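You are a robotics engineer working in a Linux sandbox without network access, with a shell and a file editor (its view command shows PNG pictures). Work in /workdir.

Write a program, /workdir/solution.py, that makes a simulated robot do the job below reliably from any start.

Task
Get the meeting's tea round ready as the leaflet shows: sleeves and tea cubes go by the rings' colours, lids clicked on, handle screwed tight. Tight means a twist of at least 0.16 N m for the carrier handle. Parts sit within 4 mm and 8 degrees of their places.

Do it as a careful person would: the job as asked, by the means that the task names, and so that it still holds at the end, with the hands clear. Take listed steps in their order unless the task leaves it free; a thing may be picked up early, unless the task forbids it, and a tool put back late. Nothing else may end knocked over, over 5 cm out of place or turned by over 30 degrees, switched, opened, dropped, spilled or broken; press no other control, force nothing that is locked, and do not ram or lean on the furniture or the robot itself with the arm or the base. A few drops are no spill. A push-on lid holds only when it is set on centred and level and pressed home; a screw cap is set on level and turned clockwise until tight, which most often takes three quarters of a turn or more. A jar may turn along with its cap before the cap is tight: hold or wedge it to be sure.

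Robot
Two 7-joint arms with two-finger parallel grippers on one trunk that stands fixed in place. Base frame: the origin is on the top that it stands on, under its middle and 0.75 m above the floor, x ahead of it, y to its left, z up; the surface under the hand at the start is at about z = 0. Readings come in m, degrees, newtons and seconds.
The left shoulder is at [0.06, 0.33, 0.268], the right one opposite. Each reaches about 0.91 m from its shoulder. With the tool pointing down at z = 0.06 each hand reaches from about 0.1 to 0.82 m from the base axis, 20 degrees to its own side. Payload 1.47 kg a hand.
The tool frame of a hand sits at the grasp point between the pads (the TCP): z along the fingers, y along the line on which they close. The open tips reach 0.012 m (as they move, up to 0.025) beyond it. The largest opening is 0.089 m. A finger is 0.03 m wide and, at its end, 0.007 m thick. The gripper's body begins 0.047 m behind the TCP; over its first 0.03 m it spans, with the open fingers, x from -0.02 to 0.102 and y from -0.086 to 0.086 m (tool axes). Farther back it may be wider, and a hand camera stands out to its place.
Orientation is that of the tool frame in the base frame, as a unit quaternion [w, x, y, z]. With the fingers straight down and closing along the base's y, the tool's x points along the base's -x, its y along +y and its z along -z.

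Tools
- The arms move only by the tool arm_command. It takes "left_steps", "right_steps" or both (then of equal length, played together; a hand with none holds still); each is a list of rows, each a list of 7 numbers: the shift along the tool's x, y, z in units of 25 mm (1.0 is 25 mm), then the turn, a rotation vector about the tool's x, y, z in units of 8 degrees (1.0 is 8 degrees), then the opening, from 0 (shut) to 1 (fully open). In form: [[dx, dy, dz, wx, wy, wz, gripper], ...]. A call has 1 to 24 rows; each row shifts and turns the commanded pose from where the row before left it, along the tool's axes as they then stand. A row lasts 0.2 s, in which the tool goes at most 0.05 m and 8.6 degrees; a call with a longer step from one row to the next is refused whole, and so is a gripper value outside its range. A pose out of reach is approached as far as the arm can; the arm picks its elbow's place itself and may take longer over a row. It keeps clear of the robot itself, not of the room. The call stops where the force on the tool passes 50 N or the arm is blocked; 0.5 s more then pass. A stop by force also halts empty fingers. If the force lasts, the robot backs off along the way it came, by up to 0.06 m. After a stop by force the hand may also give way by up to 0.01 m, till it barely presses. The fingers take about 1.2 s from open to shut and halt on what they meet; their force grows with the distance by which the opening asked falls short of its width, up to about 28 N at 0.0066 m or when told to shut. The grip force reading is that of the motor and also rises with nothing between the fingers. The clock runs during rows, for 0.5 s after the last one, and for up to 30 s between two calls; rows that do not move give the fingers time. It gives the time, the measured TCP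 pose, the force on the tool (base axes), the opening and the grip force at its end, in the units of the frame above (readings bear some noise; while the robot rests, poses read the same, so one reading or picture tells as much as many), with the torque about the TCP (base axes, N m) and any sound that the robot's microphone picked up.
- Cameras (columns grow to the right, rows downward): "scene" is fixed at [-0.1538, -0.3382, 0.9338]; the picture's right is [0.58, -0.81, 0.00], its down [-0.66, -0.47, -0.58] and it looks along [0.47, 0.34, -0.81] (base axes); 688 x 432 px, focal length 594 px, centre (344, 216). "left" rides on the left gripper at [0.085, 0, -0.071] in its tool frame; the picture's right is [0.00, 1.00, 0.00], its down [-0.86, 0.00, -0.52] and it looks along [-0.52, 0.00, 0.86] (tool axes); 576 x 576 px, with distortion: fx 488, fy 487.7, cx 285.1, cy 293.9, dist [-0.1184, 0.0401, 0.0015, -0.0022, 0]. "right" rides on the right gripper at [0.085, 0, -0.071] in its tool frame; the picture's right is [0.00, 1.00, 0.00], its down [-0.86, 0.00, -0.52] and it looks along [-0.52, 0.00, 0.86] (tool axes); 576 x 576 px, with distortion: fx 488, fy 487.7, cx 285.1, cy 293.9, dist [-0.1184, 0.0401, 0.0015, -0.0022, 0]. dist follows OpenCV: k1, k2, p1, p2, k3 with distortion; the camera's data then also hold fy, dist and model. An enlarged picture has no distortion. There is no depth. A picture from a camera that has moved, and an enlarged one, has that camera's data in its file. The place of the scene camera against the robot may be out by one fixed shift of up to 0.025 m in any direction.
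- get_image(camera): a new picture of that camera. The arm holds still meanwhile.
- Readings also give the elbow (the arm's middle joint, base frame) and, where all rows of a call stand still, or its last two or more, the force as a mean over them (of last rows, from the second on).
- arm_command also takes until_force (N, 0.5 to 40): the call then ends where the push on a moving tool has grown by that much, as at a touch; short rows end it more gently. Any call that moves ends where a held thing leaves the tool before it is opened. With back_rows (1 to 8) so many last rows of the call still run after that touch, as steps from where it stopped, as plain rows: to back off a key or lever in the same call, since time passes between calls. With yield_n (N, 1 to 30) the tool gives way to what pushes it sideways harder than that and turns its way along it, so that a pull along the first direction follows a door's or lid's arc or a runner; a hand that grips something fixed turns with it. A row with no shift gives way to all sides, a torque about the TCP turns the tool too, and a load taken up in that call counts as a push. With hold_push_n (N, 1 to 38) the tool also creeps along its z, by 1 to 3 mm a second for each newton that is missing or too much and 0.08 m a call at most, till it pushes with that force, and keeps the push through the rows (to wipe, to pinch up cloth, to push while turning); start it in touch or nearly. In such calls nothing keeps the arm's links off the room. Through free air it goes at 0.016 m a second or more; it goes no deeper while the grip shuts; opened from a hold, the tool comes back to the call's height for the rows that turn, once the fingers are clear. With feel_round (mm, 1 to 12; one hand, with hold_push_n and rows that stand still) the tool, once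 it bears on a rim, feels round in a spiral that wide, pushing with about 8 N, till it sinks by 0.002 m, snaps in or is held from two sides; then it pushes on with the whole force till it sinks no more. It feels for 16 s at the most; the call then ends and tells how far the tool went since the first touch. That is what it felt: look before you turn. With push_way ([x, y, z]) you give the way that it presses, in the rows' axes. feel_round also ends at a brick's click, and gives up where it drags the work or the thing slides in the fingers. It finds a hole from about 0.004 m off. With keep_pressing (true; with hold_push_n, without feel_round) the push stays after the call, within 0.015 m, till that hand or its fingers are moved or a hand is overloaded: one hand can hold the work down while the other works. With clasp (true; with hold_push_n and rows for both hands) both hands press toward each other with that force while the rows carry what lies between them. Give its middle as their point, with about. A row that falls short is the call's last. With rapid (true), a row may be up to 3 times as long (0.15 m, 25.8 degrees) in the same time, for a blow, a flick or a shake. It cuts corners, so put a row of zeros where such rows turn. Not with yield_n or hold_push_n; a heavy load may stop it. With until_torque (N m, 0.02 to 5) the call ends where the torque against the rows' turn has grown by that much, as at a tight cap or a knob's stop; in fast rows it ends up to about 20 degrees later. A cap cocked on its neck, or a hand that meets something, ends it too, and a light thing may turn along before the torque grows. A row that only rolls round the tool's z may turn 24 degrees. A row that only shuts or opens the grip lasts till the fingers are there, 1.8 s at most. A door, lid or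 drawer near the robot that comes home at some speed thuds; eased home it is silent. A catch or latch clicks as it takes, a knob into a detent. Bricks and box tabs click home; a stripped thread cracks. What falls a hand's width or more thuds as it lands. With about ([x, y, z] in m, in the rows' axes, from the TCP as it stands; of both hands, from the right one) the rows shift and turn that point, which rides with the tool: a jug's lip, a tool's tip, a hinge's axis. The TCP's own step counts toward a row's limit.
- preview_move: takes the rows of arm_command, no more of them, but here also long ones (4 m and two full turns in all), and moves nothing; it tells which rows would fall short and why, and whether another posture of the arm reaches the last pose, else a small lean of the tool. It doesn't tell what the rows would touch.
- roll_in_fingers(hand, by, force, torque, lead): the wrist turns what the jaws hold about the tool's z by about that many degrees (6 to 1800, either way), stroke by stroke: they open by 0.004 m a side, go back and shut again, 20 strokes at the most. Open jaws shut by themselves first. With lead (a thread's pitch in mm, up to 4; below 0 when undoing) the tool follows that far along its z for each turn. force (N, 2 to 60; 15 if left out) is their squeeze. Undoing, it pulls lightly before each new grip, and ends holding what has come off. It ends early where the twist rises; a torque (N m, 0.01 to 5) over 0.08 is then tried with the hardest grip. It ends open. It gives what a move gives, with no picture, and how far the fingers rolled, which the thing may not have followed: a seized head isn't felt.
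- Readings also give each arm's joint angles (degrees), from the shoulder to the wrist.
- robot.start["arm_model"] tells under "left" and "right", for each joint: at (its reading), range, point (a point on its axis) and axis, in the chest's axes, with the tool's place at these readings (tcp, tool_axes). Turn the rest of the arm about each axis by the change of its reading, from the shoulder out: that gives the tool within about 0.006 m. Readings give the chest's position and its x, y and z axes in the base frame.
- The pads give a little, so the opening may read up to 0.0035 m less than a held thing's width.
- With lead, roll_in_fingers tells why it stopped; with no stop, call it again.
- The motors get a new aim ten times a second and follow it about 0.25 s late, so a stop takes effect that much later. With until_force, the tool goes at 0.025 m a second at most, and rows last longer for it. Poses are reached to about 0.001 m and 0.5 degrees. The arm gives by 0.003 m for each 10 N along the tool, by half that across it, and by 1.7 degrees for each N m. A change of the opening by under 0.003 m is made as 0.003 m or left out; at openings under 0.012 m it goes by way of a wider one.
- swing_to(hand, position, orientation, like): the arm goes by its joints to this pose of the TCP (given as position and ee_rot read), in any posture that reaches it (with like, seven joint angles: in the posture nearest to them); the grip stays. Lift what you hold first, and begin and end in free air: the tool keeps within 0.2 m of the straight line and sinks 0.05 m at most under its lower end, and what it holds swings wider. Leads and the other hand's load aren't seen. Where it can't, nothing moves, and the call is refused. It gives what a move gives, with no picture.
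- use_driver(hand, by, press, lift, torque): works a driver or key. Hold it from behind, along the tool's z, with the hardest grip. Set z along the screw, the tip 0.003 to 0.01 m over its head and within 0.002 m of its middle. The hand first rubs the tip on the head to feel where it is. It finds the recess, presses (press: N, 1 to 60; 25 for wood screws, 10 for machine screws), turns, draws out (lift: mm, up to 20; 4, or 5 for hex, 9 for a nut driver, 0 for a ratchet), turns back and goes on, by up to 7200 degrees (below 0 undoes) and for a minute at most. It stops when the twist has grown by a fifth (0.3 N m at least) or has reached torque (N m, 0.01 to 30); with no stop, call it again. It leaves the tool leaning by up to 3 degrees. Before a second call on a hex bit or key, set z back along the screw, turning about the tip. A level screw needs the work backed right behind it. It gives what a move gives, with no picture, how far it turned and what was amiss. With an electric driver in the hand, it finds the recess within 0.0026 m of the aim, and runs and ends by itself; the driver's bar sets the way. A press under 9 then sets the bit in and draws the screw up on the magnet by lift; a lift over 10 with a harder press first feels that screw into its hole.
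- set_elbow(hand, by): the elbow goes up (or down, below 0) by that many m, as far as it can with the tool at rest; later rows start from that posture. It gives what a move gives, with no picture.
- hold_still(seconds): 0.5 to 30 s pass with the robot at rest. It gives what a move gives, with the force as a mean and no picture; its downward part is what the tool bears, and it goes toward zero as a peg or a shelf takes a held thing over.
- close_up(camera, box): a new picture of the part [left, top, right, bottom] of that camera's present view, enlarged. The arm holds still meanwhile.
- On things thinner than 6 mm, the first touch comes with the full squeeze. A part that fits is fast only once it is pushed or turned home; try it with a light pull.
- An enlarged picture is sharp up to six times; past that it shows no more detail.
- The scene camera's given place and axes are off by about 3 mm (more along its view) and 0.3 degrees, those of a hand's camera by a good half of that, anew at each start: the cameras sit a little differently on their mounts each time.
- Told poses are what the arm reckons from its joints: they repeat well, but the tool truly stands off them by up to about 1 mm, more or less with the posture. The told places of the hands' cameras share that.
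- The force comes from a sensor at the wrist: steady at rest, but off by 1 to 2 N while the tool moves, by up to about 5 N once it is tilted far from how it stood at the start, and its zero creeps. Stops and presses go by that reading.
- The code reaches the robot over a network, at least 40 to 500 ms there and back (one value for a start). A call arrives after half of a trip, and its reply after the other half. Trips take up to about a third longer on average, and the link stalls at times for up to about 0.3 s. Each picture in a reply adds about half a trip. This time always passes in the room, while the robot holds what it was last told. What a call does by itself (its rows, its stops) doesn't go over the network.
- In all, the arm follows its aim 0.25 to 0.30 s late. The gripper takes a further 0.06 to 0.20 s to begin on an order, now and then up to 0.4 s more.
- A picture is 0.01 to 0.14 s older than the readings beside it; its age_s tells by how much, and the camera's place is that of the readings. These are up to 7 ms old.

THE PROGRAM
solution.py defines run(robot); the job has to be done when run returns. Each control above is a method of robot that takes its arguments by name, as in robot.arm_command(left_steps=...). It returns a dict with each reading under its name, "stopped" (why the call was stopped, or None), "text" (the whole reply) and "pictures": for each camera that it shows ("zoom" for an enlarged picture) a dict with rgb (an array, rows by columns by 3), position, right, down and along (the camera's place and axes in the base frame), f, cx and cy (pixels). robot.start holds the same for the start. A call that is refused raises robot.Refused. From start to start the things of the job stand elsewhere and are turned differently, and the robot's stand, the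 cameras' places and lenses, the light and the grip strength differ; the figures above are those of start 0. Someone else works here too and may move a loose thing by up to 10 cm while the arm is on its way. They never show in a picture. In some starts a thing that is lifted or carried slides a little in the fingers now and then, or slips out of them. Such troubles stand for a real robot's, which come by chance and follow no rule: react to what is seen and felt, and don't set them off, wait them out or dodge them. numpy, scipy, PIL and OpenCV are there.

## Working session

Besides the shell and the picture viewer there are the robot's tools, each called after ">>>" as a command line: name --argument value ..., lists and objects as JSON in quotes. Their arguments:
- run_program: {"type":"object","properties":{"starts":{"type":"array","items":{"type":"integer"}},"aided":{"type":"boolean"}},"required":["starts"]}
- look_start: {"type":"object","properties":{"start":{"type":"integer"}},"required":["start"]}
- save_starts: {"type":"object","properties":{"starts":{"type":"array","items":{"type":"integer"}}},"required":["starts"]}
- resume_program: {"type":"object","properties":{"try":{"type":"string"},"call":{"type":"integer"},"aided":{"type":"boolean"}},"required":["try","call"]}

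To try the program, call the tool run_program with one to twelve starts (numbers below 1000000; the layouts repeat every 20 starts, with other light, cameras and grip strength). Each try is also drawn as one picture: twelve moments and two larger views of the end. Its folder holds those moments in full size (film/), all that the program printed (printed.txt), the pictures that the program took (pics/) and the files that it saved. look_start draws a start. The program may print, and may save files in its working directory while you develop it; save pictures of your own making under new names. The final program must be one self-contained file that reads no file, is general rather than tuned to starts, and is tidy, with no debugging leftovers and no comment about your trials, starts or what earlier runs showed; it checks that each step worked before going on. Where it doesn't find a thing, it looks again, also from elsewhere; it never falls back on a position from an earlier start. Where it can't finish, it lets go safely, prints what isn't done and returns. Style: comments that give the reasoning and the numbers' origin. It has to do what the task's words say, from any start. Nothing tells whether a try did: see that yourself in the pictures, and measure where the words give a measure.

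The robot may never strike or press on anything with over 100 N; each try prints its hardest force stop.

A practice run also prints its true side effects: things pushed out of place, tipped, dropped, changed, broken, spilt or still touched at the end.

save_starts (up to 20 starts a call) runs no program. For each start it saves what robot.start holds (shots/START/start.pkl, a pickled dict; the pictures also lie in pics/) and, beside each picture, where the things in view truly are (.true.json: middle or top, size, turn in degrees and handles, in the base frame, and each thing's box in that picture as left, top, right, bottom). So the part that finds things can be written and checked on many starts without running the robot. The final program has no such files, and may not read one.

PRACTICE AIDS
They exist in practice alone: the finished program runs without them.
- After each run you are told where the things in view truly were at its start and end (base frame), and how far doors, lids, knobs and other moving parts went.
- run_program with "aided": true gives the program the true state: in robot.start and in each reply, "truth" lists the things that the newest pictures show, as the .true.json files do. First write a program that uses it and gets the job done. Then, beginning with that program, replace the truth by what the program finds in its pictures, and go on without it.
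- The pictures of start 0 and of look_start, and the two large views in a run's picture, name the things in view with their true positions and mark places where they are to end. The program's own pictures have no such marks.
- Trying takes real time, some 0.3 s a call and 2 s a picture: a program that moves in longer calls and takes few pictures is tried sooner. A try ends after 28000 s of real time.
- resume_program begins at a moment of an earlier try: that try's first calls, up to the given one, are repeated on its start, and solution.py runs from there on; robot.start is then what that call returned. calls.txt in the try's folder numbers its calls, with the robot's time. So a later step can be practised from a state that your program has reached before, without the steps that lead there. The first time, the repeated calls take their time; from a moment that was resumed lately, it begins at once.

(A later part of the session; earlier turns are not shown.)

```bash
cd /workdir; cat src/d_find.py
```

```text
# ------------------------------------------------------------------------------- finding things

# Hue (from, to) and saturation (from, to), once the carrier's face has been made grey. The table
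# has the yellow things' hue but only 0.35 of saturation.
COLOURS = {"red": (-20, 11, 0.42, 1), "green": (90, 165, 0.2, 1), "blue": (200, 240, 0.36, 1),
           "yellow": (35, 60, 0.56, 1), "orange": (13, 28, 0.64, 1), "wood": (14, 33, 0.36, 0.68)}
RING_COLOURS = ("green", "blue", "red", "yellow")
SHAPES = {"sleeve": SLEEVE, "cup": CUP, "cube": CUBE, "lid": LID, "card": CARD, "handle": HANDLE}
# How far a thing's axis leans when it rests: standing, lying on its flank, or upside down.
RESTS = {"sleeve": (0, 83, 180), "cup": (0, 81.4, 180), "cube": (0,), "lid": (0, 180), "card": (0, 90),
         "handle": (0, 89)}
WIDEST = {"sleeve": (29, 28), "cup": (29.9, 59), "lid": (32.5, 3)}      # radius and height of that circle, mm
KNOB = 111 * MM * Z         # the middle of the handle's wooden knob
FLOORS = 0, MAT_TOP, CARRIER_TOP
HEIGHTS = np.array([16, 42, 68, 94]) * MM       # at which a fallen thing is sought: from the mat to the lids


class Thing:
    def __init__(self, kind, colour):
        self.kind, self.colour, self.shape = kind, colour, SHAPES[kind]
        self.T = None           # where it was last seen
        self.lost = True        # it is not known to be there
        self.place = None       # the pose in the carrier's frame that it has been put into
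        self.tries = []         # the tool's pose at each try to take it
        self.failures = 0
        self.missed = False     # it was sought everywhere in vain
        self.fallen = False     # it may lie any way up, and on top of other things
        self.refuted = []       # where it seemed to have fallen to, till it was looked at from close by
        # Printed things are fitted by their colour's outline.
        self.tint = colour if kind in ("cube", "card") else None

    def outline(self, T):
        return STANDING_CARD if self.kind == "card" and tilt(T) < 20 else self.shape

    @property
    def name(self):
        return f"{self.colour} {self.kind}" if self.colour in RING_COLOURS else self.kind

    @property
    def middle(self):
        return apply(self.T, self.shape.middle)


def is_colour(rgb, colour):
    hsv = cv2.cvtColor(np.float32(rgb).reshape(1, -1, 3), cv2.COLOR_RGB2HSV)[0]
    low, high, pale, full = COLOURS[colour]
    match = ((hsv[:, 0] - low) % 360 <= high - low) & (hsv[:, 1] >= pale) & (hsv[:, 1] <= full) & (hsv[:, 2] > 14)
    return match.reshape(np.shape(rgb)[:-1])


def colours_at(view, points, others=()):
    seen = view.sees(points, others)
    return view.sample(view.rgb, view.project(points))[seen]


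def edge_planes(view):
    """For every edge pixel: its ray, and the normal of the plane through the eye and that edge."""
    if "edges" not in view.layers:
        dx, dy = (cv2.Sobel(view.tone, cv2.CV_32F, *d, scale=1 / 8) for d in ((1, 0), (0, 1)))
        scale = 100 / CLEAR_EDGE
        rows, columns = np.nonzero(cv2.Canny(np.int16(dx * scale), np.int16(dy * scale), 70, 130, L2gradient=True))
        xx, xy, yy = (cv2.GaussianBlur((a * b).sum(2), (0, 0), 1.5)[rows, columns]
                      for a, b in ((dx, dx), (dx, dy), (dy, dy)))
        across = 0.5 * np.arctan2(2 * xy, xx - yy)
        pixels = np.stack([columns, rows], 1).astype(float)
        rays = view.rays(pixels)
        planes = unit(np.cross(rays, view.rays(pixels + np.stack([-np.sin(across), np.cos(across)], 1))))
        view.layers["edges"] = pixels, rays, planes
    return view.layers["edges"]


def leaning(*angles, apart=10):
    """Directions that lean from upright by these angles, about so many degrees apart."""
    return [turn(Z, a) @ turn(Y, lean) @ Z for lean in angles
            for a in np.linspace(0, 360, max(1, int(360 / apart * np.sin(np.radians(lean)))), endpoint=False)]


def find_circles(view, radius, height, normals, within=None, count=12):
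    """Centres and normals of circles of this radius whose centre lies at this height.

    Each edge pixel within the mask votes for the two centres from which such a circle would touch it.
    """
    pixels, rays, planes = edge_planes(view)
    keep = rays[:, 2] < -0.3
    if within is not None:
        keep &= within[pixels[:, 1].astype(int), pixels[:, 0].astype(int)] > 0
    rays, planes = rays[keep], planes[keep]
    cell, size = 2 * MM, 500
    corner = view.eye[:2] - cell * size / 2
    layers = []
    for normal in normals:
        out = np.cross(unit(np.cross(normal, planes)), normal) * radius
        votes = np.zeros(size * size)
        for side in (-1, 1):
            reach = (height + side * out[:, 2] - view.eye[2]) / rays[:, 2]
            i, j = np.floor((view.eye[:2] + reach[:, None] * rays[:, :2] - side * out[:, :2] - corner) / cell).T
            inside = (i >= 0) & (i < size) & (j >= 0) & (j < size)
            votes += np.bincount((i * size + j)[inside].astype(int), reach[inside], size * size)
        layers.append(cv2.GaussianBlur(np.float32(votes).reshape(size, size), (0, 0), 0.8))
    best = np.max(layers, 0) / (view.focal[0] * 2 * np.pi * radius)
    peaks = np.argwhere((best == cv2.dilate(best, np.ones((11, 11), np.uint8))) & (best > 0.025))
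    peaks = sorted(peaks, key=lambda p: -best[tuple(p)])[:count]
    return [(np.r_[corner + (p + 0.5) * cell, height], normals[int(np.argmax([v[tuple(p)] for v in layers]))])
            for p in peaks]


def find_blobs(view, colour, height, smallest, largest):
    """Middles of the patches of a colour whose area (mm2) fits, taken to lie at this height."""
    mask = cv2.morphologyEx(np.uint8(is_colour(view.rgb, colour)), cv2.MORPH_OPEN, np.ones((2, 2), np.uint8))
    # Closing by 8 mm joins the halves of a face that its label parts.
    bridge = int(8 * MM * view.focal[0] / max(view.eye[2] - height, 0.08)) | 1
    mask = cv2.morphologyEx(mask, cv2.MORPH_CLOSE, cv2.getStructuringElement(cv2.MORPH_ELLIPSE, (bridge, bridge)))
    found = []
    for contour in cv2.findContours(mask, cv2.RETR_EXTERNAL, cv2.CHAIN_APPROX_SIMPLE)[0]:
        moments = cv2.moments(cv2.convexHull(contour))
        if moments["m00"] > 20:
            middle = view.at_height([moments["m10"] / moments["m00"], moments["m01"] / moments["m00"]], height)[0]
            if smallest < moments["m00"] * (view.pixel_size(middle) / MM) ** 2 < largest:
                found.append(middle)
    return found


def find_carrier(view, loads=()):
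    """The carrier's pose from its four rings; its slot is the darkest of the four sides. loads:
    what stands in it, as (shape, pose in its frame)."""
    rings = [c for c, _ in find_circles(view, CARRIER.RING[1], CARRIER_TOP, [Z])]
    pitch = length(CARRIER.WELLS[0] - CARRIER.WELLS[1])
    best, found = 0.6, None
    for a, b in itertools.permutations(rings, 2):
        if abs(length(a - b) - pitch) < 5 * MM:
            R = turn(Z, heading(b - a))
            T = fit([view], CARRIER, pose((a + b) / 2 + R @ Y * pitch / 2, R), (20, 20, 10, 2, 2, 10), 5 * MM)
            share, count = support([view], CARRIER, T, [(shape, T @ place) for shape, place in loads])
            if share > best and count > (150 if loads else 300):
                best, found = share, T
    if found is None:
        return None

    def brightness(T):
        seen = colours_at(view, apply(T, CARRIER.SLOT + np.linspace(-0.02, 0.02, 9)[:, None] * Y))
        return seen.mean() if len(seen) else np.inf

    return min((pose([*found[:2, 3], CARRIER_TOP], turn(Z, heading(found[:3, 0]) + a)) for a in (0, 90, 180, 270)),
               key=brightness)


def white_balance(views, carrier):
    """Gains that make the carrier's face grey."""
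    face = apply(carrier, circle(22 * MM, 0, 16)[0])
    grey = np.median(np.vstack([view.sample(view.raw, view.project(face)) for view in views]), 0)
    return grey.mean() / grey


def ring_colour(views, carrier, well):
    ring = apply(carrier, well + circle(np.mean(CARRIER.RING), 0, 24)[0])
    seen = np.vstack([colours_at(view, ring) for view in views])
    return max(RING_COLOURS, key=lambda colour: is_colour(seen, colour).sum())


def guesses(view, kind, colour):
    """Places in the picture where such a thing may lie, each as a list of poses to try."""
    def hung(rim, circles):
        return [[pose(centre - rim * up, turn_onto(Z, up)) for up in (normal, Z)] for centre, normal in circles]

    if kind == "sleeve":
        coloured = cv2.dilate(np.uint8(is_colour(view.rgb, colour)), np.ones((5, 5), np.uint8))
        return hung(28 * MM, find_circles(view, 29 * MM, 35 * MM, leaning(0, 10), coloured, 4))
    if kind == "cup":
        return hung(CUP.bead[1], find_circles(view, CUP.bead[0], 64 * MM, leaning(0, 10, 20)))
    if kind == "lid":
        return hung(5 * MM, find_circles(view, 32.5 * MM, 12 * MM, leaning(0, 10), count=16))
    if kind == "cube":
        return [cube_poses(middle) for middle in find_blobs(view, colour, 18 * MM, 250, 1700)]
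    if kind == "card":
        return [[pose(middle - 28 * MM * Z, turn(Z, a)) for a in range(0, 180, 15)]
                for middle in find_blobs(view, colour, 36 * MM, 100, 3500)]
    turns = [turn(Z, a) @ turn(Y, 90) for a in range(0, 360, 4)]
    lying = [[pose(knob - R @ KNOB, R) for R in turns] for knob in find_blobs(view, "wood", 20 * MM, 400, 2000)]
    return lying + [[pose(knob - KNOB)] for knob in find_blobs(view, "wood", MAT_TOP + KNOB[2], 400, 2000)]


def unexplained(view, others):
    """The view without the edges of the known things."""
    view = copy.copy(view)
    view.counted = view.counted.copy()
    for shape, T in others:
        if shape is CARRIER or shape in SHAPES.values():
            points = apply(T, shape.edges(apply(inverse(T), view.eye))[0])
            for column, row in view.project(points[view.sees(points, others)]):
                cv2.circle(view.counted, (round(column), round(row)), 3, 0, -1)
    return view


def fallen_rounds(view, thing):
    """Guesses for a sleeve, cup or lid that lies anyhow. An ellipse in a picture may be a circle
    that leans toward the eye or away from it, and either face may show."""
    radius, rim = np.array(WIDEST[thing.kind]) * MM
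    for height in HEIGHTS:
        for centre, normal in find_circles(view, radius, height, leaning(*range(0, 80, 12)), view.counted, 4):
            normals = normal, turn(centre - view.eye, 180) @ normal
            yield [view], [pose(centre - rim * up, turn_onto(Z, up)) for n in normals for up in (n, -n)]


def fallen_patches(view, views, thing):
    """Guesses for a cube, card or handle that lies anyhow, where its colour lies thickest. How
    far off that is, the other picture tells if it shows the colour too."""
    def thickness(v):
        # Leaving out the known edges parts a cube from a ring of its colour that it touches.
        coloured = is_colour(v.rgb, thing.colour or "wood") * (v.counted if thing.kind == "cube" else 1)
        return cv2.GaussianBlur(np.float32(coloured), (0, 0), 25 if thing.kind == "card" else 12)

    if thing.kind == "cube":
        patch, turns = CUBE.middle, [turn_onto(Z, up) @ turn(Z, a) for up in leaning(0, 20, 40) for a in (0, 30, 60)]
    elif thing.kind == "card":
        leans = [turn(Y, a) for a in (0, 25, 50, 70, 90)] + [turn(Y, a) @ turn(X, 90) for a in (50, 70)]
        patch, turns = CARD.middle, [turn(Z, a) @ lean for a in range(0, 360, 15) for lean in leans]
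    else:
        patch, turns = KNOB, [turn_onto(Z, up) for up in leaning(*range(0, 121, 6), apart=5)]
    thick = thickness(view)
    peaks = np.argwhere((thick == cv2.dilate(thick, np.ones((21, 21), np.uint8))) & (thick > 0.06))
    for row, column in sorted(peaks, key=lambda p: -thick[tuple(p)])[:2]:
        line = np.vstack([view.at_height([column, row], h * MM) for h in range(8, 150, 2)])
        agreed = sum((v.sample(thickness(v), v.project(line))[:, 0] for v in views if v is not view), np.zeros(1))
        spots = [line[agreed.argmax()]] if agreed.max() > 0.06 else [view.at_height([column, row], h)[0] for h in HEIGHTS]
        for spot in spots:
            yield views if len(spots) == 1 else [view], [pose(spot - R @ patch, R) for R in turns]


def cube_poses(middle):
    """A cube lies flat, or askew on the mat's edge."""
    return [pose(middle, turn_onto(Z, up) @ turn(Z, a)) for up in [Z] + leaning(22)[::2] for a in (0, 30, 60)]


def looks_right(view, thing, T, others):
    """Whether the colours at the pose T are those of the thing. None where it isn't in sight."""
    def ring(radius, height):
        return colours_at(view, apply(T, circle(radius * MM, height * MM, 32)[0]), others)

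    if thing.kind == "sleeve":
        rim = ring(29, 28)
        return is_colour(rim, thing.colour).mean() > 0.5 if len(rim) > 6 else None
    if thing.kind in ("cup", "lid"):
        rim, beside = (ring(29.9, 59.5), ring(36, 59.5)) if thing.kind == "cup" else (ring(28, 7), ring(38, 7))
        if min(len(rim), len(beside)) < 6:
            return None
        grey = np.median(np.ptp(rim, axis=1) / (rim.max(1) + 8)) < 0.3
        # In blue light the white rim outshines both the mat and the beige table.
        brighter = np.median(rim[:, 2]) / np.median(beside[:, 2])
        return grey and (brighter > 1.1 if thing.kind == "cup" else brighter < 1.35)
    if thing.kind == "handle":
        knob = colours_at(view, apply(T, np.linspace(104, 118, 8)[:, None] * MM * Z), others)
        return is_colour(knob, "wood").mean() > 0.4 if len(knob) > 3 else None
    return True


def lowest(shape, T):
    return apply(T, shape.skin)[:, 2].min()


def judge(views, thing, T, others):
    """How well the pictures' edges bear out the thing at the pose T, from 0 to 1."""
    if any(shape is CARRIER and shape.buries(apply(inverse(S) @ T, thing.shape.skin)) for shape, S in others):
        return 0.0
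    share, count = support(views, thing.outline(T), T, others, thing.tint)
    return share if count >= (20 if thing.tint else 70) else 0.0


def upright(view, thing, T):
    """The same pose told the right way up, where the thing's outline is alike either way. The
    card has a dark line of print 10 mm from its top, and none at its foot."""
    if thing.kind == "cube":
        up = max((side * axis for axis in (X, Y, Z) for side in (-1, 1)), key=lambda axis: T[2, :3] @ axis)
        return T @ pose(R=turn_onto(Z, up))
    if thing.kind == "card" and tilt(T) > 45:
        face = 2 * np.sign(apply(inverse(T), view.eye)[0])
        bands = (np.array(list(itertools.product([face], range(-20, 21), (z - 1, z + 1)))) * MM for z in (36, 10))
        top, foot = (view.sample(view.rgb, view.project(apply(T, band))).mean() for band in bands)
        return T @ turned(np.eye(4), turn(X, 180 * (top > foot)), CARD.middle)
    return T


def resting(thing, T):
    """The nearest pose in which the thing would rest on a level floor."""
    up = T[2, :3]
    side = X * np.sign(up[0]) if thing.kind == "card" else turn(Z, heading(up)) @ X
    ups = [np.cos(a) * Z + np.sin(a) * side for a in np.radians(RESTS[thing.kind])]
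    return turned(T, turn_onto(T[:3, :3] @ max(ups, key=up.dot), Z), apply(T, thing.shape.middle))


def best_pose(views, thing, starts, others, reach=4 * MM, floors=FLOORS):
    """The best of the fits from these starts, with its score. A picture tells tilt and distance
    poorly, so a pose in which the thing rests squarely on one of the floors wins a near tie."""
    def rough(T):
        clear = np.hstack([match_edges(v, thing.outline(T), T, reach / v.pixel_size(T[:3, 3]), colour=thing.tint)[3]
                           for v in views])
        return clear.sum() / max(len(clear), 40)

    def fitted(T, sink, rock):
        T = fit(views, thing.outline(T), T, (20, 20, sink, rock, rock, 30), reach, others, thing.tint)
        T = upright(views[0], thing, T)
        # Among all the ways in which a fallen thing might lean, one is apt to fit by chance.
        odd = thing.fallen and angle_between(T[:3, 2], resting(thing, T)[:3, 2]) > 15
        return judge(views, thing, T, others) - 0.1 * odd, T

    starts = sorted(starts, key=rough)[-12 if thing.fallen else -6:] if len(starts) > 30 else starts
    score, T = max((fitted(T, 4, 15) for T in starts), key=lambda f: f[0])
    square = resting(thing, T)
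    sight = apply(square, thing.shape.middle) - views[0].eye
    # A card stands only in its holder, on the mat, or in the slot.
    floors = [floor for floor in floors if floor > 0 or thing.outline(square) is not STANDING_CARD]
    drop = min(np.array(floors) - lowest(thing.shape, square), key=abs)
    square_score, square = fitted(shifted(square, sight * drop / sight[2]), 0.2, 0.1)
    return (square_score, square) if square_score > score - 0.04 else (score, T)


def shaken(shape, T):
    """T and poses round it, to free a fit that has caught on a wrong edge."""
    middle = apply(T, shape.middle)
    return ([T] + [shifted(T, side * by * MM) for by in (4 * X, 4 * Y, 10 * Z) for side in (-1, 1)]
            + [turned(T, turn(axis, angle), middle) for axis in (X, Y) for angle in (-12, 12)])


def search(views, thing, others, allowed):
    """The poses of all such things that the pictures show where `allowed` says, the surest first."""
    def weighed(views, starts, reach):
        """Wrong colours count against a fit, but can't outweigh edges that fit all round."""
        score, T = best_pose(views, thing, starts, others, reach)
        verdicts = [v for v in (looks_right(view, thing, T, others) for view in views) if v is not None]
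        return score - 0.2 * (not verdicts or np.mean(verdicts) < 0.5), T

    views = [unexplained(view, others) for view in views] if thing.fallen else views
    leads = [([view], starts) for view in views for starts in guesses(view, thing.kind, thing.colour)]
    for view in views * thing.fallen:
        leads += fallen_rounds(view, thing) if thing.kind in WIDEST else fallen_patches(view, views, thing)
    found, sure = [], []
    for witnesses, starts in leads:
        middle = np.mean([apply(T, thing.shape.middle) for T in starts], 0)
        if not allowed(middle) or any(length(middle - other) < 20 * MM for other in sure):
            continue
        score, T = weighed(witnesses, starts, 4 * MM)
        showing = [v for v in views if v.sees(apply(T, thing.shape.middle)[None], others)[0]]
        if score < 0.35 or not showing:
            continue
        score, T = weighed(showing, [T], 3 * MM)
        for _ in range(2):
            if thing.fallen and 0.35 < score < 0.78:
                score, T = weighed(showing, shaken(thing.shape, T), 3 * MM)
        least, highest = (0.64, 0.1) if thing.fallen else (0.5, MAT_TOP + 6 * MM)
        middle = apply(T, thing.shape.middle)
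        if score > least and -6 * MM < lowest(thing.shape, T) < highest and allowed(middle):
            found.append((score, T))
            sure += [middle] * int(score > 0.8)
    kept = []
    for score, T in sorted(found, key=lambda f: -f[0]):
        if all(length(apply(T, thing.shape.middle) - apply(other, thing.shape.middle)) > 35 * MM for _, other in kept):
            kept.append((score, T))
    return kept


def turned_to_mark(view, T):
    """A lid's pose with x toward its sip mark, a pale patch on 24 degrees of its top ring. None
    where a highlight drowns the mark: it is a fifth brighter at least, and nothing else is."""
    ring = apply(T, circle(23.2 * MM, 17 * MM, 120)[0])
    level = np.log(view.sample(view.rgb, view.project(ring)).mean(1) + 5)

    def step(side):
        return np.mean([np.roll(level, side * k) - np.roll(level, side * (k + 4)) for k in (1, 2, 3)], 0)

    paler = np.minimum(step(-1), step(1)) * view.sees(ring)
    return T @ pose(R=turn(Z, 3 * (np.argmax(paler) + 0.5))) if paler.max() > 0.2 else None
```

```bash
cd /workdir; cat src/e_hand.py src/f_bench.py
```

```text
# --------------------------------------------------------------------------------------- a hand

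FULL_OPENING = 0.0888
DOWN = np.diag([1.0, -1.0, -1.0])       # the tool with its fingers down and its camera toward +x
CAMERA = np.array([85, 0, -71]) * MM    # in the tool frame; it looks 31 degrees toward the fingers


def pointing(yaw, pitch=0.0):
    """The tool's axes with the camera on the side `yaw` and the fingers pitched toward that side."""
    return turn(Z, yaw) @ DOWN @ turn(Y, pitch)


class Slipped(Exception):
    """The thing that was held has left the fingers."""


class Hand:
    """One arm with its gripper and camera. `T`, `opening` and the rest are the latest readings."""

    def __init__(self, robot, side):
        self.robot, self.side, self.sign = robot, side, 1 if side == "left" else -1
        model = robot.start["arm_model"][side]
        chest = pose(robot.start["chest position"], np.array(robot.start["chest axes"]).T)
        self.rest_angles, self.ranges = np.array(model["at"]), np.array(model["range"])
        self.points, self.axes = apply(chest, model["point"]), unit(np.array(model["axis"]) @ chest[:3, :3].T)
        self.rest = chest @ pose(model["tcp"], Rotation.from_matrix(np.array(model["tool_axes"]).T).as_matrix())
        self.base = self.points[0] * (1, 1, 0)
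        self.mount, self.gains = np.eye(4), np.ones(3)
        self.heard = ""             # the sounds since this was last cleared
        self.note(robot.start)
        self.asked, self.gripping = self.opening, False

    def note(self, reply):
        w, *xyz = reply[f"{self.side}_ee_rot"]
        self.T = pose(reply[f"{self.side}_position"], Rotation.from_quat([*xyz, w]).as_matrix())
        self.opening = reply[f"{self.side}_width"]
        self.force = np.array(reply[f"{self.side}_force"])
        self.joints = np.array(reply[f"{self.side}_joint angles"])
        self.stop = reply.get("stopped") or ""
        self.heard += reply.get("heard") or ""
        return reply

    # Kinematics

    def forward(self, joints):
        """The tool's pose, and a point on each joint's axis with that axis."""
        moved, points, axes = np.eye(4), [], []
        for point, axis, angle in zip(self.points, self.axes, np.radians(joints - self.rest_angles)):
            points.append(apply(moved, point))
            axes.append(moved[:3, :3] @ axis)
            R = from_rotvec(axis * angle)
            moved = moved @ pose(point - R @ point, R)
        return moved @ self.rest, np.array(points), np.array(axes)

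    def roll(self, T):
        """Which side the camera is on, counted from straight away from the arm's base. The last
        joint ends just short of +-180 degrees of it."""
        upright = turn_onto(T[:3, 2], -Z) @ T[:3, 0]
        return wrap(heading(upright) - heading(T[:3, 3] - self.base))

    def posture(self, T, spare=4.0):
        """Joint angles, elbow up, that put the tool at T with degrees to spare; None if none do."""
        joints = np.array([-self.sign * heading(T[:3, 3] - self.base), 0, 0, 120, 0, 60, self.sign * self.roll(T)])
        low, high = self.ranges[:, 0] + spare, self.ranges[:, 1] - spare
        for _ in range(30):
            now, points, axes = self.forward(joints)
            # A quarter of a metre, about the hand's length, weighs turns against shifts.
            error = np.r_[T[:3, 3] - now[:3, 3], 0.25 * cv2.Rodrigues(T[:3, :3] @ now[:3, :3].T)[0][:, 0]]
            if length(error) < 1 * MM:
                return joints
            J = np.vstack([np.cross(axes, now[:3, 3] - points).T, 0.25 * axes.T])
            for _ in range(2):
                step = np.degrees(J.T @ np.linalg.solve(J @ J.T + 1e-4 * np.eye(6), error))
                J[:, ((joints <= low) & (step < 0)) | ((joints >= high) & (step > 0))] = 0
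            joints = np.clip(joints + step * min(1, 25 / max(np.abs(step).max(), 1e-9)), low, high)
        return None

    def way(self, start, goal, pace=0.04):
        """Poses from start to goal, each a row apart: straight, but bent round the arm's own base,
        and rolling the way that keeps the last joint in its range."""
        ends = start, goal
        leans = [rotvec(turn_onto(-Z, T[:3, 2])) for T in ends]
        rolls = [self.roll(T) for T in ends]
        nearest = min(0.24, *(length((T[:3, 3] - self.base)[:2]) for T in ends))

        def at(share):
            p = start[:3, 3] + share * (goal[:3, 3] - start[:3, 3]) - self.base
            p[:2] *= max(1, nearest / length(p[:2]))
            yaw = heading(p) + rolls[0] + share * (rolls[1] - rolls[0])
            return pose(self.base + p, from_rotvec(leans[0] + share * (leans[1] - leans[0])) @ pointing(yaw))

        count = 1
        while True:
            poses = [at(k / count) for k in range(count + 1)]
            steps = [inverse(a) @ b for a, b in zip(poses, poses[1:])]
            longest = max(max(length(s[:3, 3]) / pace, np.degrees(length(rotvec(s[:3, :3]))) / 8.2) for s in steps)
            if longest <= 1:
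                return poses[1:]
            count = max(count + 1, int(count * longest))

    # Moves

    def rows(self, poses):
        steps = [inverse(a) @ b for a, b in zip([self.T] + poses, poses)]
        return [[*map(float, step[:3, 3] / (25 * MM)), *map(float, np.degrees(rotvec(step[:3, :3])) / 8),
                 float(np.clip(self.asked / FULL_OPENING, 0, 1))] for step in steps]

    def command(self, poses, **options):
        """Run through the poses. A grip asks for 4 mm less than the thing's width at least, so
        fingers that come within 1.5 mm of what was asked hold nothing."""
        self.note(self.robot.arm_command(**{f"{self.side}_steps": self.rows(poses)}, **options))
        if self.gripping and self.opening < self.asked + 1.5 * MM:
            self.gripping = False
            raise Slipped

    def can_follow(self, goals):
        """Whether the arm can go through these goals from where it is, by its own reckoning."""
        poses = []
        for start, goal in zip([self.T] + goals, goals):
            poses += self.way(start, goal)[::-1][::4][:5][::-1]
        return "every row is in reach" in self.robot.preview_move(**{f"{self.side}_steps": self.rows(poses[:24])})["text"]

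    def move(self, goal, pace=0.04, **options):
        """Go to the goal; False if a touch or a block stopped the hand on the way."""
        for _ in range(12):
            poses = self.way(self.T, goal, pace)
            self.command(poses[:24], **options)
            if "left the tool" in self.stop:
                self.command(2 * [self.T])      # the fingers get the time to show whether that is so
            elif self.stop or len(poses) <= 24:
                return not self.stop
        return False

    def feel(self, goal, force, pace=0.002):
        """Go toward the goal till the hand touches something, by default at 10 mm a second. The
        force reads up to 2 N off while it moves, so a touch has to stop it twice at one place."""
        stopped_at = np.full(3, np.inf)
        for _ in range(6):
            if self.move(goal, pace, until_force=force) or length(self.T[:3, 3] - stopped_at) < 1.5 * MM:
                return
            stopped_at, pace = self.T[:3, 3], min(pace, 0.002)

    def settle(self, goal):
        """Go to the goal, then trim off the millimetre by which a move may miss."""
        for _ in range(4):
            self.command(self.way(self.T, goal)[:22] + 2 * [goal])
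            miss = inverse(self.T) @ goal
            if length(miss[:3, 3]) < 0.35 * MM and np.degrees(length(rotvec(miss[:3, :3]))) < 0.3:
                return

    def press(self, force, **options):
        """Push along the fingers for a good second."""
        self.command(6 * [self.T], hold_push_n=force, **options)

    def set_opening(self, opening, gripping=False):
        self.asked, self.gripping = opening, False
        self.command(2 * [self.T])
        if self.stop:
            self.command(2 * [self.T])
        self.gripping = gripping

    def screw(self, by, torque=None):
        """Roll what the jaws hold down an M8 thread, or up it; gives the degrees rolled."""
        limit = {} if torque is None else {"torque": torque}
        self.gripping = False
        try:
            reply = self.robot.roll_in_fingers(hand=self.side, by=by, force=25, lead=1.25 * np.sign(by), **limit)
            return abs(self.note(reply)["fingers rolled"])
        except self.robot.Refused:
            self.rest_a_moment()
            return 0

    def rest_a_moment(self):
        self.note(self.robot.hold_still(seconds=0.5))

    def swing(self, T):
        """Go to T by the joints, into the usual posture; False if the arm can't. Only high up in free air."""
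        x, y, z, w = map(float, Rotation.from_matrix(T[:3, :3]).as_quat())
        joints = self.posture(T)
        like = {} if joints is None else {"like": joints.tolist()}
        try:
            self.note(self.robot.swing_to(hand=self.side, position=T[:3, 3].tolist(), orientation=[w, x, y, z], **like))
        except self.robot.Refused:
            return False
        return True

    def look(self):
        """A picture, taken once the arm has come to rest."""
        self.rest_a_moment()
        picture = self.robot.get_image(camera=self.side)["pictures"][self.side]
        return View(picture, self.T, self.opening, self.mount, self.gains)


# ------------------------------------------------------------------------------------ the bench

class Unfinished(Exception):
    """The job can't be carried on."""


class Blocked(Exception):
    """A hand was stopped where its way should have been free."""


class Astray(Exception):
    """The carrier is no longer where it was."""


# In the carrier's frame as first found: the leaflet, whose foot stands 135 mm behind the stud and
# which leans back by 29 degrees, the mat's near and far edge and half its width, and spots on the
# mat to set things down on. In the base frame: the trunk's foot.
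LEAFLET = Block((0, -215, 0), (4, 215, 320)), pose((0.135, 0, -CARRIER_TOP), turn(Y, 29))
MAT = -0.19, 0.12, 0.40
MAT_SPOTS = [(x, side * y, MAT_TOP - CARRIER_TOP) for x in (-0.11, -0.04, 0.03) for y in (0.19, 0.26, 0.33)
             for side in (-1, 1)]
TRUNK = [(part, np.eye(4)) for part in (Round([(52, 0), (52, 48), (0, 48)], creases=[], walls=[]),
                                        Block((0, -28, 48), (70, 28, 105)), Block((0, -22, 105), (18, 22, 280)))]

# Where a camera is held to look straight down: x, y out from the carrier to the hand's side, and
# the height. From 0.44 m it takes in 0.5 m across. The first four cover the hand's half.
LOOKOUTS = [(0.40, 0.12, 0.44), (0.42, 0.34, 0.44), (0.24, 0.32, 0.44), (0.20, 0.08, 0.44),
            (0.36, -0.03, 0.37), (0.31, 0.22, 0.37), (0.33, 0.46, 0.40), (0.20, -0.04, 0.40), (0.22, 0.50, 0.44)]

# Pictures bear out a thing that is there by 0.6 or more, and an empty place by 0.35 or less.
SEEN, GONE = 0.5, 0.35


class Bench:
    """What is known of the table, the ways to bring that up to date, and safe travel over it."""

    def __init__(self, robot):
        self.hands = [Hand(robot, "left"), Hand(robot, "right")]
        self.working = set(self.hands)      # the hands that are over the table
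        self.carrier = self.home = None     # the carrier's pose now, and as first found
        self.fixtures = list(TRUNK)
        self.held = None
        self.things = ([Thing("cup", None) for _ in range(4)] + [Thing("sleeve", c) for c in RING_COLOURS]
                       + [Thing("card", "orange"), Thing("handle", None)]
                       + [Thing("cube", c) for c in RING_COLOURS] + [Thing("lid", None) for _ in range(4)])

    def bodies(self, *but):
        """All that stands on the table, as (shape, pose)."""
        standing = [t for t in self.things if not t.lost and t is not self.held and t not in but]
        return [(CARRIER, self.carrier)] + self.fixtures + [(t.shape, t.T) for t in standing]

    def occluders(self, *but):
        return [(shape, T) for shape, T in self.bodies(*but) if shape is not HOLDER]

    def cloud(self, *but):
        return np.vstack([apply(T, shape.skin) for shape, T in self.bodies(*but)])

    def floor(self, points):
        """The height of the mat or the table under each point. The mat is loose, hence the margin."""
        x, y, _ = apply(inverse(self.home), points).T
        return MAT_TOP * ((x > MAT[0] - 4 * MM) & (x < MAT[1] + 4 * MM) & (np.abs(y) < MAT[2] + 4 * MM))

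    def move_carrier(self, T):
        for placed in self.things:
            if placed.place is not None:
                placed.T = T @ inverse(self.carrier) @ placed.T
        self.carrier = T

    def follow_carrier(self, view, thing):
        """The carrier is loose: take its pose anew from a picture, with this thing in front of it.
        False if it isn't there."""
        others = self.occluders(thing)[1:] + [(thing.shape, thing.T)]
        score, T = fit_carrier(view, self.carrier, (2, 2, 0.1, 0.1, 0.1, 1), others)
        if score > SEEN:
            self.move_carrier(pose([*T[:2, 3], CARRIER_TOP], turn(Z, heading(T[:3, 0]))))
        return score > SEEN

    # Travel

    def use(self, hand):
        """Only one hand works at a time. The other waits high up beside its own shoulder."""
        for other in self.working - {hand}:
            self.rise(other)
            aside = pose((0.25, other.sign * 0.58, 0.32), pointing(other.sign * 20))
            if not other.swing(aside):
                other.move(aside)
        self.working = {hand} - {None}

    def rise(self, hand):
        """Straight up to where a swing, which may sink by 0.05 m, clears the standing handle."""
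        if hand.T[2, 3] < 0.28:
            hand.move(shifted(hand.T, (0.3 - hand.T[2, 3]) * Z))

    def route(self, hand, start, goal, opening, load=None, but=()):
        """Goals that lead up, across and down, with 18 mm of air under the hand and its load
        (points in the tool frame) and about as much beside them."""
        def cells(points):
            return tuple(np.clip(points[:, :2] / (6 * MM) + 170, 0, 339).astype(int).T)

        heights = np.full((340, 340), MAT_TOP, np.float32)
        cloud = self.cloud(*but)
        np.maximum.at(heights, cells(cloud), cloud[:, 2])
        heights = cv2.dilate(heights, np.ones((5, 5), np.uint8))
        points = np.vstack([Block(low / MM, high / MM).skin for low, high in gripper_boxes(opening)[[0, 1, 4, 5, 10, 12]]]
                           + ([] if load is None else [load]))
        needed = 0
        for T in [start] + hand.way(start, goal, 0.015):
            world = apply(T, points)
            under = heights[cells(world)]
            needed = max(needed, T[2, 3] + (under + 18 * MM - world[:, 2]).max())
        up, down = ([shifted(T, (needed - T[2, 3]) * Z)] * int(needed > T[2, 3] + 2 * MM) for T in (start, goal))
        return up + down + [goal]

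    def travel(self, hand, goal, load=None):
        self.use(hand)
        for leg in self.route(hand, hand.T, goal, max(hand.asked, hand.opening), load):
            if not hand.move(leg):
                raise Blocked(f"the {hand.side} hand was stopped on its way ({hand.stop})")

    # Looking

    def lookouts(self, hand):
        middle = 0 if self.home is None else self.home[1, 3]
        return [np.array([x, middle + hand.sign * y, height]) for x, y, height in LOOKOUTS]

    def look_down(self, hand, eye):
        """A picture straight down from there; None if the arm can't get there."""
        self.use(hand)
        self.rise(hand)
        if hand.asked < FULL_OPENING:
            hand.set_opening(FULL_OPENING)      # so that the fingers hide the least
        R = pointing(-hand.sign * 90, 31)
        return hand.look() if hand.swing(pose(eye - R @ CAMERA, R)) else None

    def find_carrier(self, hands):
        loads = [(t.shape, t.place) for t in self.things if t.place is not None]
        for k, hand in itertools.product(range(len(LOOKOUTS)), hands):
            view = self.look_down(hand, self.lookouts(hand)[k])
            found = view and find_carrier(view, loads)
            if found is not None:
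                return self.move_carrier(found)
        raise Unfinished("the carrier was not found")

    def calibrate(self, hand):
        """Look at the carrier from four sides, for the camera's mount and colour cast. Gives the
        rings' colours, or None if the pictures don't agree on them or on where the carrier is."""
        self.use(hand)
        views = []
        for roll in (-130, -45, 45, 130):
            R = pointing(heading(self.carrier[:3, 3] - hand.base) + hand.sign * roll)
            if hand.swing(pose(self.carrier[:3, 3] * (1, 1, 0) + 0.03 * R[:, 0] + 0.21 * Z, R)):
                views.append(hand.look())
        if len(views) < 3:
            return None
        mount, carrier = calibrate(views, self.carrier)
        gains = white_balance(views, carrier)
        for view in views:
            view.adjust(mount, gains)
        rings = [ring_colour(views, carrier, well) for well in CARRIER.WELLS]
        if set(rings) != set(RING_COLOURS) or min(support([view], CARRIER, carrier)[0] for view in views) < SEEN:
            return None
        hand.mount, hand.gains, self.carrier = mount, gains, carrier
        return rings

    def survey(self):
        """Find the carrier, calibrate both cameras on it and find the parts. Gives the rings' colours."""
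        self.find_carrier(self.hands)
        self.home, views = self.carrier, []
        for hand in self.hands:
            rings = self.calibrate(hand)
            if rings is None:
                self.find_carrier([hand])
                rings = self.calibrate(hand)
            if rings is None:
                raise Unfinished("the carrier's rings were not made out")
            views += [self.look_down(hand, eye) for eye in self.lookouts(hand)[:4]]
        self.home = self.carrier
        self.fixtures.append((LEAFLET[0], self.home @ LEAFLET[1]))
        self.search([view for view in views if view])
        return rings

    def search(self, views):
        """Look for all the lost things in these pictures."""
        for name in dict.fromkeys(t.name for t in self.things if t.lost):
            lost = sorted((t for t in self.things if t.lost and t.name == name), key=lambda t: not t.fallen)
            for thing, (_, T) in zip(lost, search(views, lost[0], self.occluders(), self.room_for(lost[0]))):
                thing.T, thing.lost = T, False
                if thing.kind == "card" and tilt(T) < 20 and not thing.tries:
                    holder = pose([*T[:2, 3], MAT_TOP], turn(Z, heading(T[:3, 0])))
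                    self.fixtures = [f for f in self.fixtures if f[0] is not HOLDER] + [(HOLDER, holder)]

    def room_for(self, thing):
        """A test of whether the thing's middle may be at a point. Nothing else lies nearer to it
        than its own flank; but a fallen thing may be on or in anything, except its like."""
        if thing.fallen:
            taken = thing.refuted + [t.middle for t in self.things if t.kind == thing.kind and not t.lost]
            taken, room, axes = np.reshape(taken, (-1, 3)), 9 * MM, 3
        else:
            taken = np.vstack([apply(T, shape.skin) for shape, T in self.occluders()])
            room, axes = {"lid": 20, "cup": 15, "sleeve": 15}.get(thing.kind, 4) * MM, 2

        def allowed(point):
            x, y, _ = apply(inverse(self.home), point)
            within = point[0] > 0.03 and x < 0.14 and abs(y) < 0.56
            return within and np.linalg.norm((taken - point)[:, :axes], axis=1).min(initial=np.inf) > room

        return allowed

    def find(self, thing):
        """Look for a lost thing from one lookout after another, starting near where it last was.
        One that three pictures don't show may have fallen over. How high a fallen thing lies is
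        told by two pictures."""
        last = self.carrier[:3, 3] if thing.T is None else thing.middle
        spots = sorted(((hand, eye) for hand in self.hands for eye in self.lookouts(hand)),
                       key=lambda spot: length((spot[1] - last)[:2]))
        if thing.fallen:
            hand = spots[0][0]
            spots = [(hand, np.r_[last[:2] + (aside, hand.sign * aside), 0.37]) for aside in (0.05, -0.05)] + spots
        views = []
        for view in filter(None, (self.look_down(*spot) for spot in spots)):
            views.insert(0, view)
            self.review(view)
            thing.fallen |= len(views) > 3
            if len(views) > 1 or not thing.fallen:
                self.search(views[:2])
            if not thing.lost:
                return True
        return False

    def review(self, view, *but):
        """Mark the loose things as lost that this picture should show well and doesn't."""
        for thing in self.things:
            if thing.lost or thing.place is not None or thing is self.held or thing in but:
                continue
            others = self.occluders(thing)
            if view.sees(apply(thing.T, thing.shape.skin), others).mean() > 0.97:
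                if judge([view], thing, thing.T, others) < SEEN:
                    thing.lost = best_pose([view], thing, nearby(thing), others, 6 * MM)[0] < GONE

    def inspect(self, view, thing, starts, reach=6 * MM, floors=FLOORS):
        """Take the thing's pose from a close picture. If it isn't there, False; it is then lost,
        unless the picture shows where it has been moved to."""
        score, T = best_pose([view], thing, starts, self.occluders(thing), reach, floors)
        thing.lost = score < SEEN
        if thing.lost:
            self.search([view])
            thing.refuted += [thing.middle] * (thing.lost and thing.fallen)
            return False
        thing.T = T
        return True


def nearby(thing):
    """Poses from which to fit a thing that was seen from afar: its tilt may be well off."""
    if thing.kind == "cube":
        return [thing.T] + cube_poses(thing.middle)
    if tilt(thing.T) > 40:
        return [thing.T]
    level = levelled(thing.T, thing.middle)
    return [thing.T, level] + [turned(level, turn_onto(Z, up), thing.middle) for up in leaning(10)]
```

```bash
cd /workdir; cat src/g_plan.py
```

```text
# -------------------------------------------------------------------------------- choosing a grip

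class Grip:
    """How a kind of thing is taken, in mm: its width between the pads, the opening asked for, the
    height on it at which the pads meet it, how far the finger tips reach past that, and how far
    aside of their middle line the pads meet it. A thing that is pinched by its wall has that
    wall's radius, and the slant that it takes between the pads. sides: the ways that the camera
    may face, where the thing isn't round."""

    def __init__(self, width, squeeze, height, depth, aside=0, wall=0, slant=0, sides=None):
        self.width, self.squeeze, self.height, self.depth = width * MM, squeeze * MM, height * MM, depth * MM
        self.aside, self.wall, self.slant, self.sides = aside * MM, wall * MM, slant, sides


# Sleeves and cups dent when squeezed across, so they are pinched by the wall. The tips stay clear
# of the carrier's face (sleeve) and of the sleeve (cup). A cube hangs low in the fingers, to have
# less far to fall. On a lid the tips end a millimetre over its flange, so that they bear on it,
# right over the cup's rim, when it is pressed on.
GRIPS = {"sleeve": Grip(6, 0, 28, 15, wall=27.4, slant=7), "cup": Grip(7, 0, 60, 12, wall=27.3, slant=10.5),
         "cube": Grip(24, 19, 12, 7, sides=(0, 90, 180, 270)), "lid": Grip(52, 46, 17, 9),
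         "card": Grip(4, 0, 46, 18, sides=(90, 270)), "handle": Grip(32, 0, 111, 8)}
# What lies is taken otherwise: the handle by its shaft, a lid across its flange, and the card,
# which stands only 4 mm high, across its edges with the pads' lower corners.
LYING_GRIPS = {"handle": [Grip(18, 0, height, 8) for height in (55, 40, 66, 76)],
               "lid": [GRIPS["lid"], Grip(65, 59, 3, 4, aside=6)],
               "card": [GRIPS["card"], Grip(56, 50, 30, 1, aside=14.5, sides=(0, 180))]}

HOVER = 70 * MM     # from this far back along the fingers the camera has the thing in its middle


class Plan:
    """A hand, its tool's pose in the thing's frame, how wide it comes, and where the thing goes."""

    def __init__(self, hand, grip, hold):
        self.hand, self.grip, self.hold = hand, grip, hold
        self.opening = self.goal = None

    def load(self, thing):
        """Points on the held thing, in the tool frame."""
        return apply(inverse(self.hold), thing.shape.skin)


def holds(thing, steepest):
    """Ways to hold the thing, as (grip, tool pose in its frame, cost), with the fingers pitched
    against its axis by `steepest` degrees at most."""
    lean = tilt(thing.T)
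    grips = LYING_GRIPS.get(thing.kind, [GRIPS[thing.kind]]) if lean > 45 else [GRIPS[thing.kind]]
    pitches = (30, 38, 45, 52, 60, 75, 90, 105, 120) if lean > 45 else (0, 12, 20, 30)
    # Counted from the side from which the pads close along a level line.
    around = np.add.outer((0, 180), (0, -12, 12, -22, 22)).ravel() if 45 < lean < 160 else np.arange(0, 360, 15)
    for (rank, grip), pitch in itertools.product(enumerate(grips), [p for p in pitches if p <= steepest]):
        for side, forward, aside, wall, share in itertools.product(
                grip.sides or heading(thing.T[2, :3]) + around, {-pitch, pitch}, {-grip.aside, grip.aside},
                (-1, 1) if grip.wall else (0,), (1, 0.6, 0.3) if pitch and not grip.aside else (1,)):
            met = pose(grip.height * Z, pointing(side)) @ pose(wall * grip.wall * Y, turn(X, wall * grip.slant))
            back = pose((aside, 0, share * grip.depth - tip_reach(grip.width)))
            yield grip, met @ pose(R=turn(Y, forward)) @ back, 0.5 * rank + 3 * (1 - share) + pitch / 30


def strain(hand, T):
    """How awkward a tool pose is for the arm; infinite where it is plainly out of reach. The
    wrist, 0.25 m behind the TCP, works between 0.17 and 0.7 m from the arm's base, and the robot
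    keeps it 0.18 m from the other arm's."""
    lean, roll = angle_between(T[:3, 2], -Z), abs(hand.roll(T))
    wrist = T[:3, 3] - 0.25 * T[:3, 2]
    out, across = length((wrist - hand.base)[:2]), length((wrist - hand.base * (1, -1, 1))[:2])
    if lean > 65 or roll > 155 or not 0.17 < out < 0.70 or across < 0.18:
        return np.inf
    return lean / 12 + (roll / 130) ** 2 + max(0, 0.22 - min(out, across)) / 0.03 + max(0, out - 0.5) / 0.15


def swept(opening):
    """The gripper's boxes, drawn out along the way by which it comes and goes."""
    return gripper_boxes(opening) - np.array([HOVER * Z, 0 * Z])


def crowding(T, grip, opening, cloud, floor):
    """How close the hand at T comes to other things; infinite where it would touch them or the floor."""
    points = apply(T, corners(gripper_boxes(grip.width)))
    fingers, rest = points[:32], points[32:]
    if (fingers[:, 2] - floor(fingers)).min() < 0.5 * MM or rest[:, 2].min() < MAT_TOP + 8 * MM:
        return np.inf
    room = gap(swept(opening), apply(inverse(T), cloud))
    return max(0, 12 - room / MM) ** 2 / 20 if room > 1.5 * MM else np.inf


def arm_is_clear(hand, T, cloud):
    """Whether the arm has a posture for T that keeps elbow and wrist, 50 mm thick, off everything."""
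    joints = hand.posture(T)
    if joints is None:
        return False
    return all(p[2] > 0.12 and np.linalg.norm(cloud - p, axis=1).min() > 0.075 for p in hand.forward(joints)[1][3:])


def choose(bench, thing, goals, steepest, receivers=()):
    """The easiest plan that takes the thing from where it is to one of the goals; None if none does.

    receivers: what the thing is put into, which the fingers come close to in any case.
    """
    cloud, goal_cloud = bench.cloud(thing), bench.cloud(thing, *receivers)
    known = {}

    def reaching(plan):
        hand, T = plan.hand, thing.T @ plan.hold
        # What failed once is put back in the line: the same closing line, and more so the same spot.
        tried = sum((angle_between(S[:3, 1], T[:3, 1]) % 160 < 20) * (1 + (length((S - T)[:3, 3]) < 8 * MM))
                    for S in thing.tries)
        return strain(hand, T) + abs(hand.roll(T) - hand.roll(hand.T)) / 400 + 0.6 * (hand not in bench.working) + tried

    def taking(plan):
        """The pads must be the first to touch. They come with 7 mm of air on either side of the
        thing, or 4 where neighbours are in the way."""
        grip, own, T = plan.grip, plan.load(thing), thing.T @ plan.hold
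        cost, plan.opening = min((crowding(T, grip, grip.width + air, cloud, bench.floor) + extra, grip.width + air)
                                 for air, extra in ((14 * MM, 0), (8 * MM, 1.5)))
        clear = min(gap(gripper_boxes(grip.width + 4 * MM), own), gap(swept(plan.opening), own)) > 0.3 * MM
        return cost if clear else np.inf

    def at_goal(plan, goal):
        hand, T = plan.hand, goal @ plan.hold
        key = hand.side, np.round(T * 40).astype(int).tobytes()
        if key not in known:
            known[key] = strain(hand, T)
            if known[key] < np.inf:
                known[key] += crowding(T, plan.grip, plan.grip.width + 10 * MM, goal_cloud, bench.floor)
        return known[key] + abs(hand.roll(T) - hand.roll(thing.T @ plan.hold)) / 400

    def setting_down(plan):
        """What is to lie is spun about its axis so that the hand comes from above."""
        spin = pose(R=turn(Z, -heading(plan.hold[:3, 2])))
        ends = [goal @ spin if tilt(goal) > 45 else goal for goal in goals]
        costs = [at_goal(plan, goal) for goal in ends]
        plan.goal = ends[int(np.argmin(costs))]
        return min(costs)

    def feasible(plan):
        hand, grasp, release = plan.hand, thing.T @ plan.hold, plan.goal @ plan.hold
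        if not (arm_is_clear(hand, grasp, cloud) and arm_is_clear(hand, release, cloud)):
            return False
        bench.use(hand)
        return hand.can_follow([grasp @ pose(-HOVER * Z), grasp, shifted(grasp, 0.08 * Z), shifted(release, 0.05 * Z), release])

    # The costs are added stage by stage, always for the plan that is cheapest so far, which
    # spares most plans the slow stages. One that proves infeasible puts its like further back.
    stages = [reaching, taking, setting_down]
    ways = list(itertools.product(holds(thing, steepest), bench.hands))
    plans = [Plan(hand, grip, hold) for (grip, hold, _), hand in ways]
    costs, stage, refusals = np.array([cost for (_, _, cost), _ in ways]), np.zeros(len(plans), int), 0
    while costs.min(initial=np.inf) < np.inf and refusals < 40:
        k = int(np.argmin(costs))
        if stage[k] < len(stages):
            costs[k] += stages[stage[k]](plans[k])
            stage[k] += 1
        elif feasible(plans[k]):
            return plans[k]
        else:
            costs += [0.5 * (p.hand is plans[k].hand and p.hold[:3, 2] @ plans[k].hold[:3, 2] > 0.97) for p in plans]
            costs[k] = np.inf
            refusals += 1
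    return None
```

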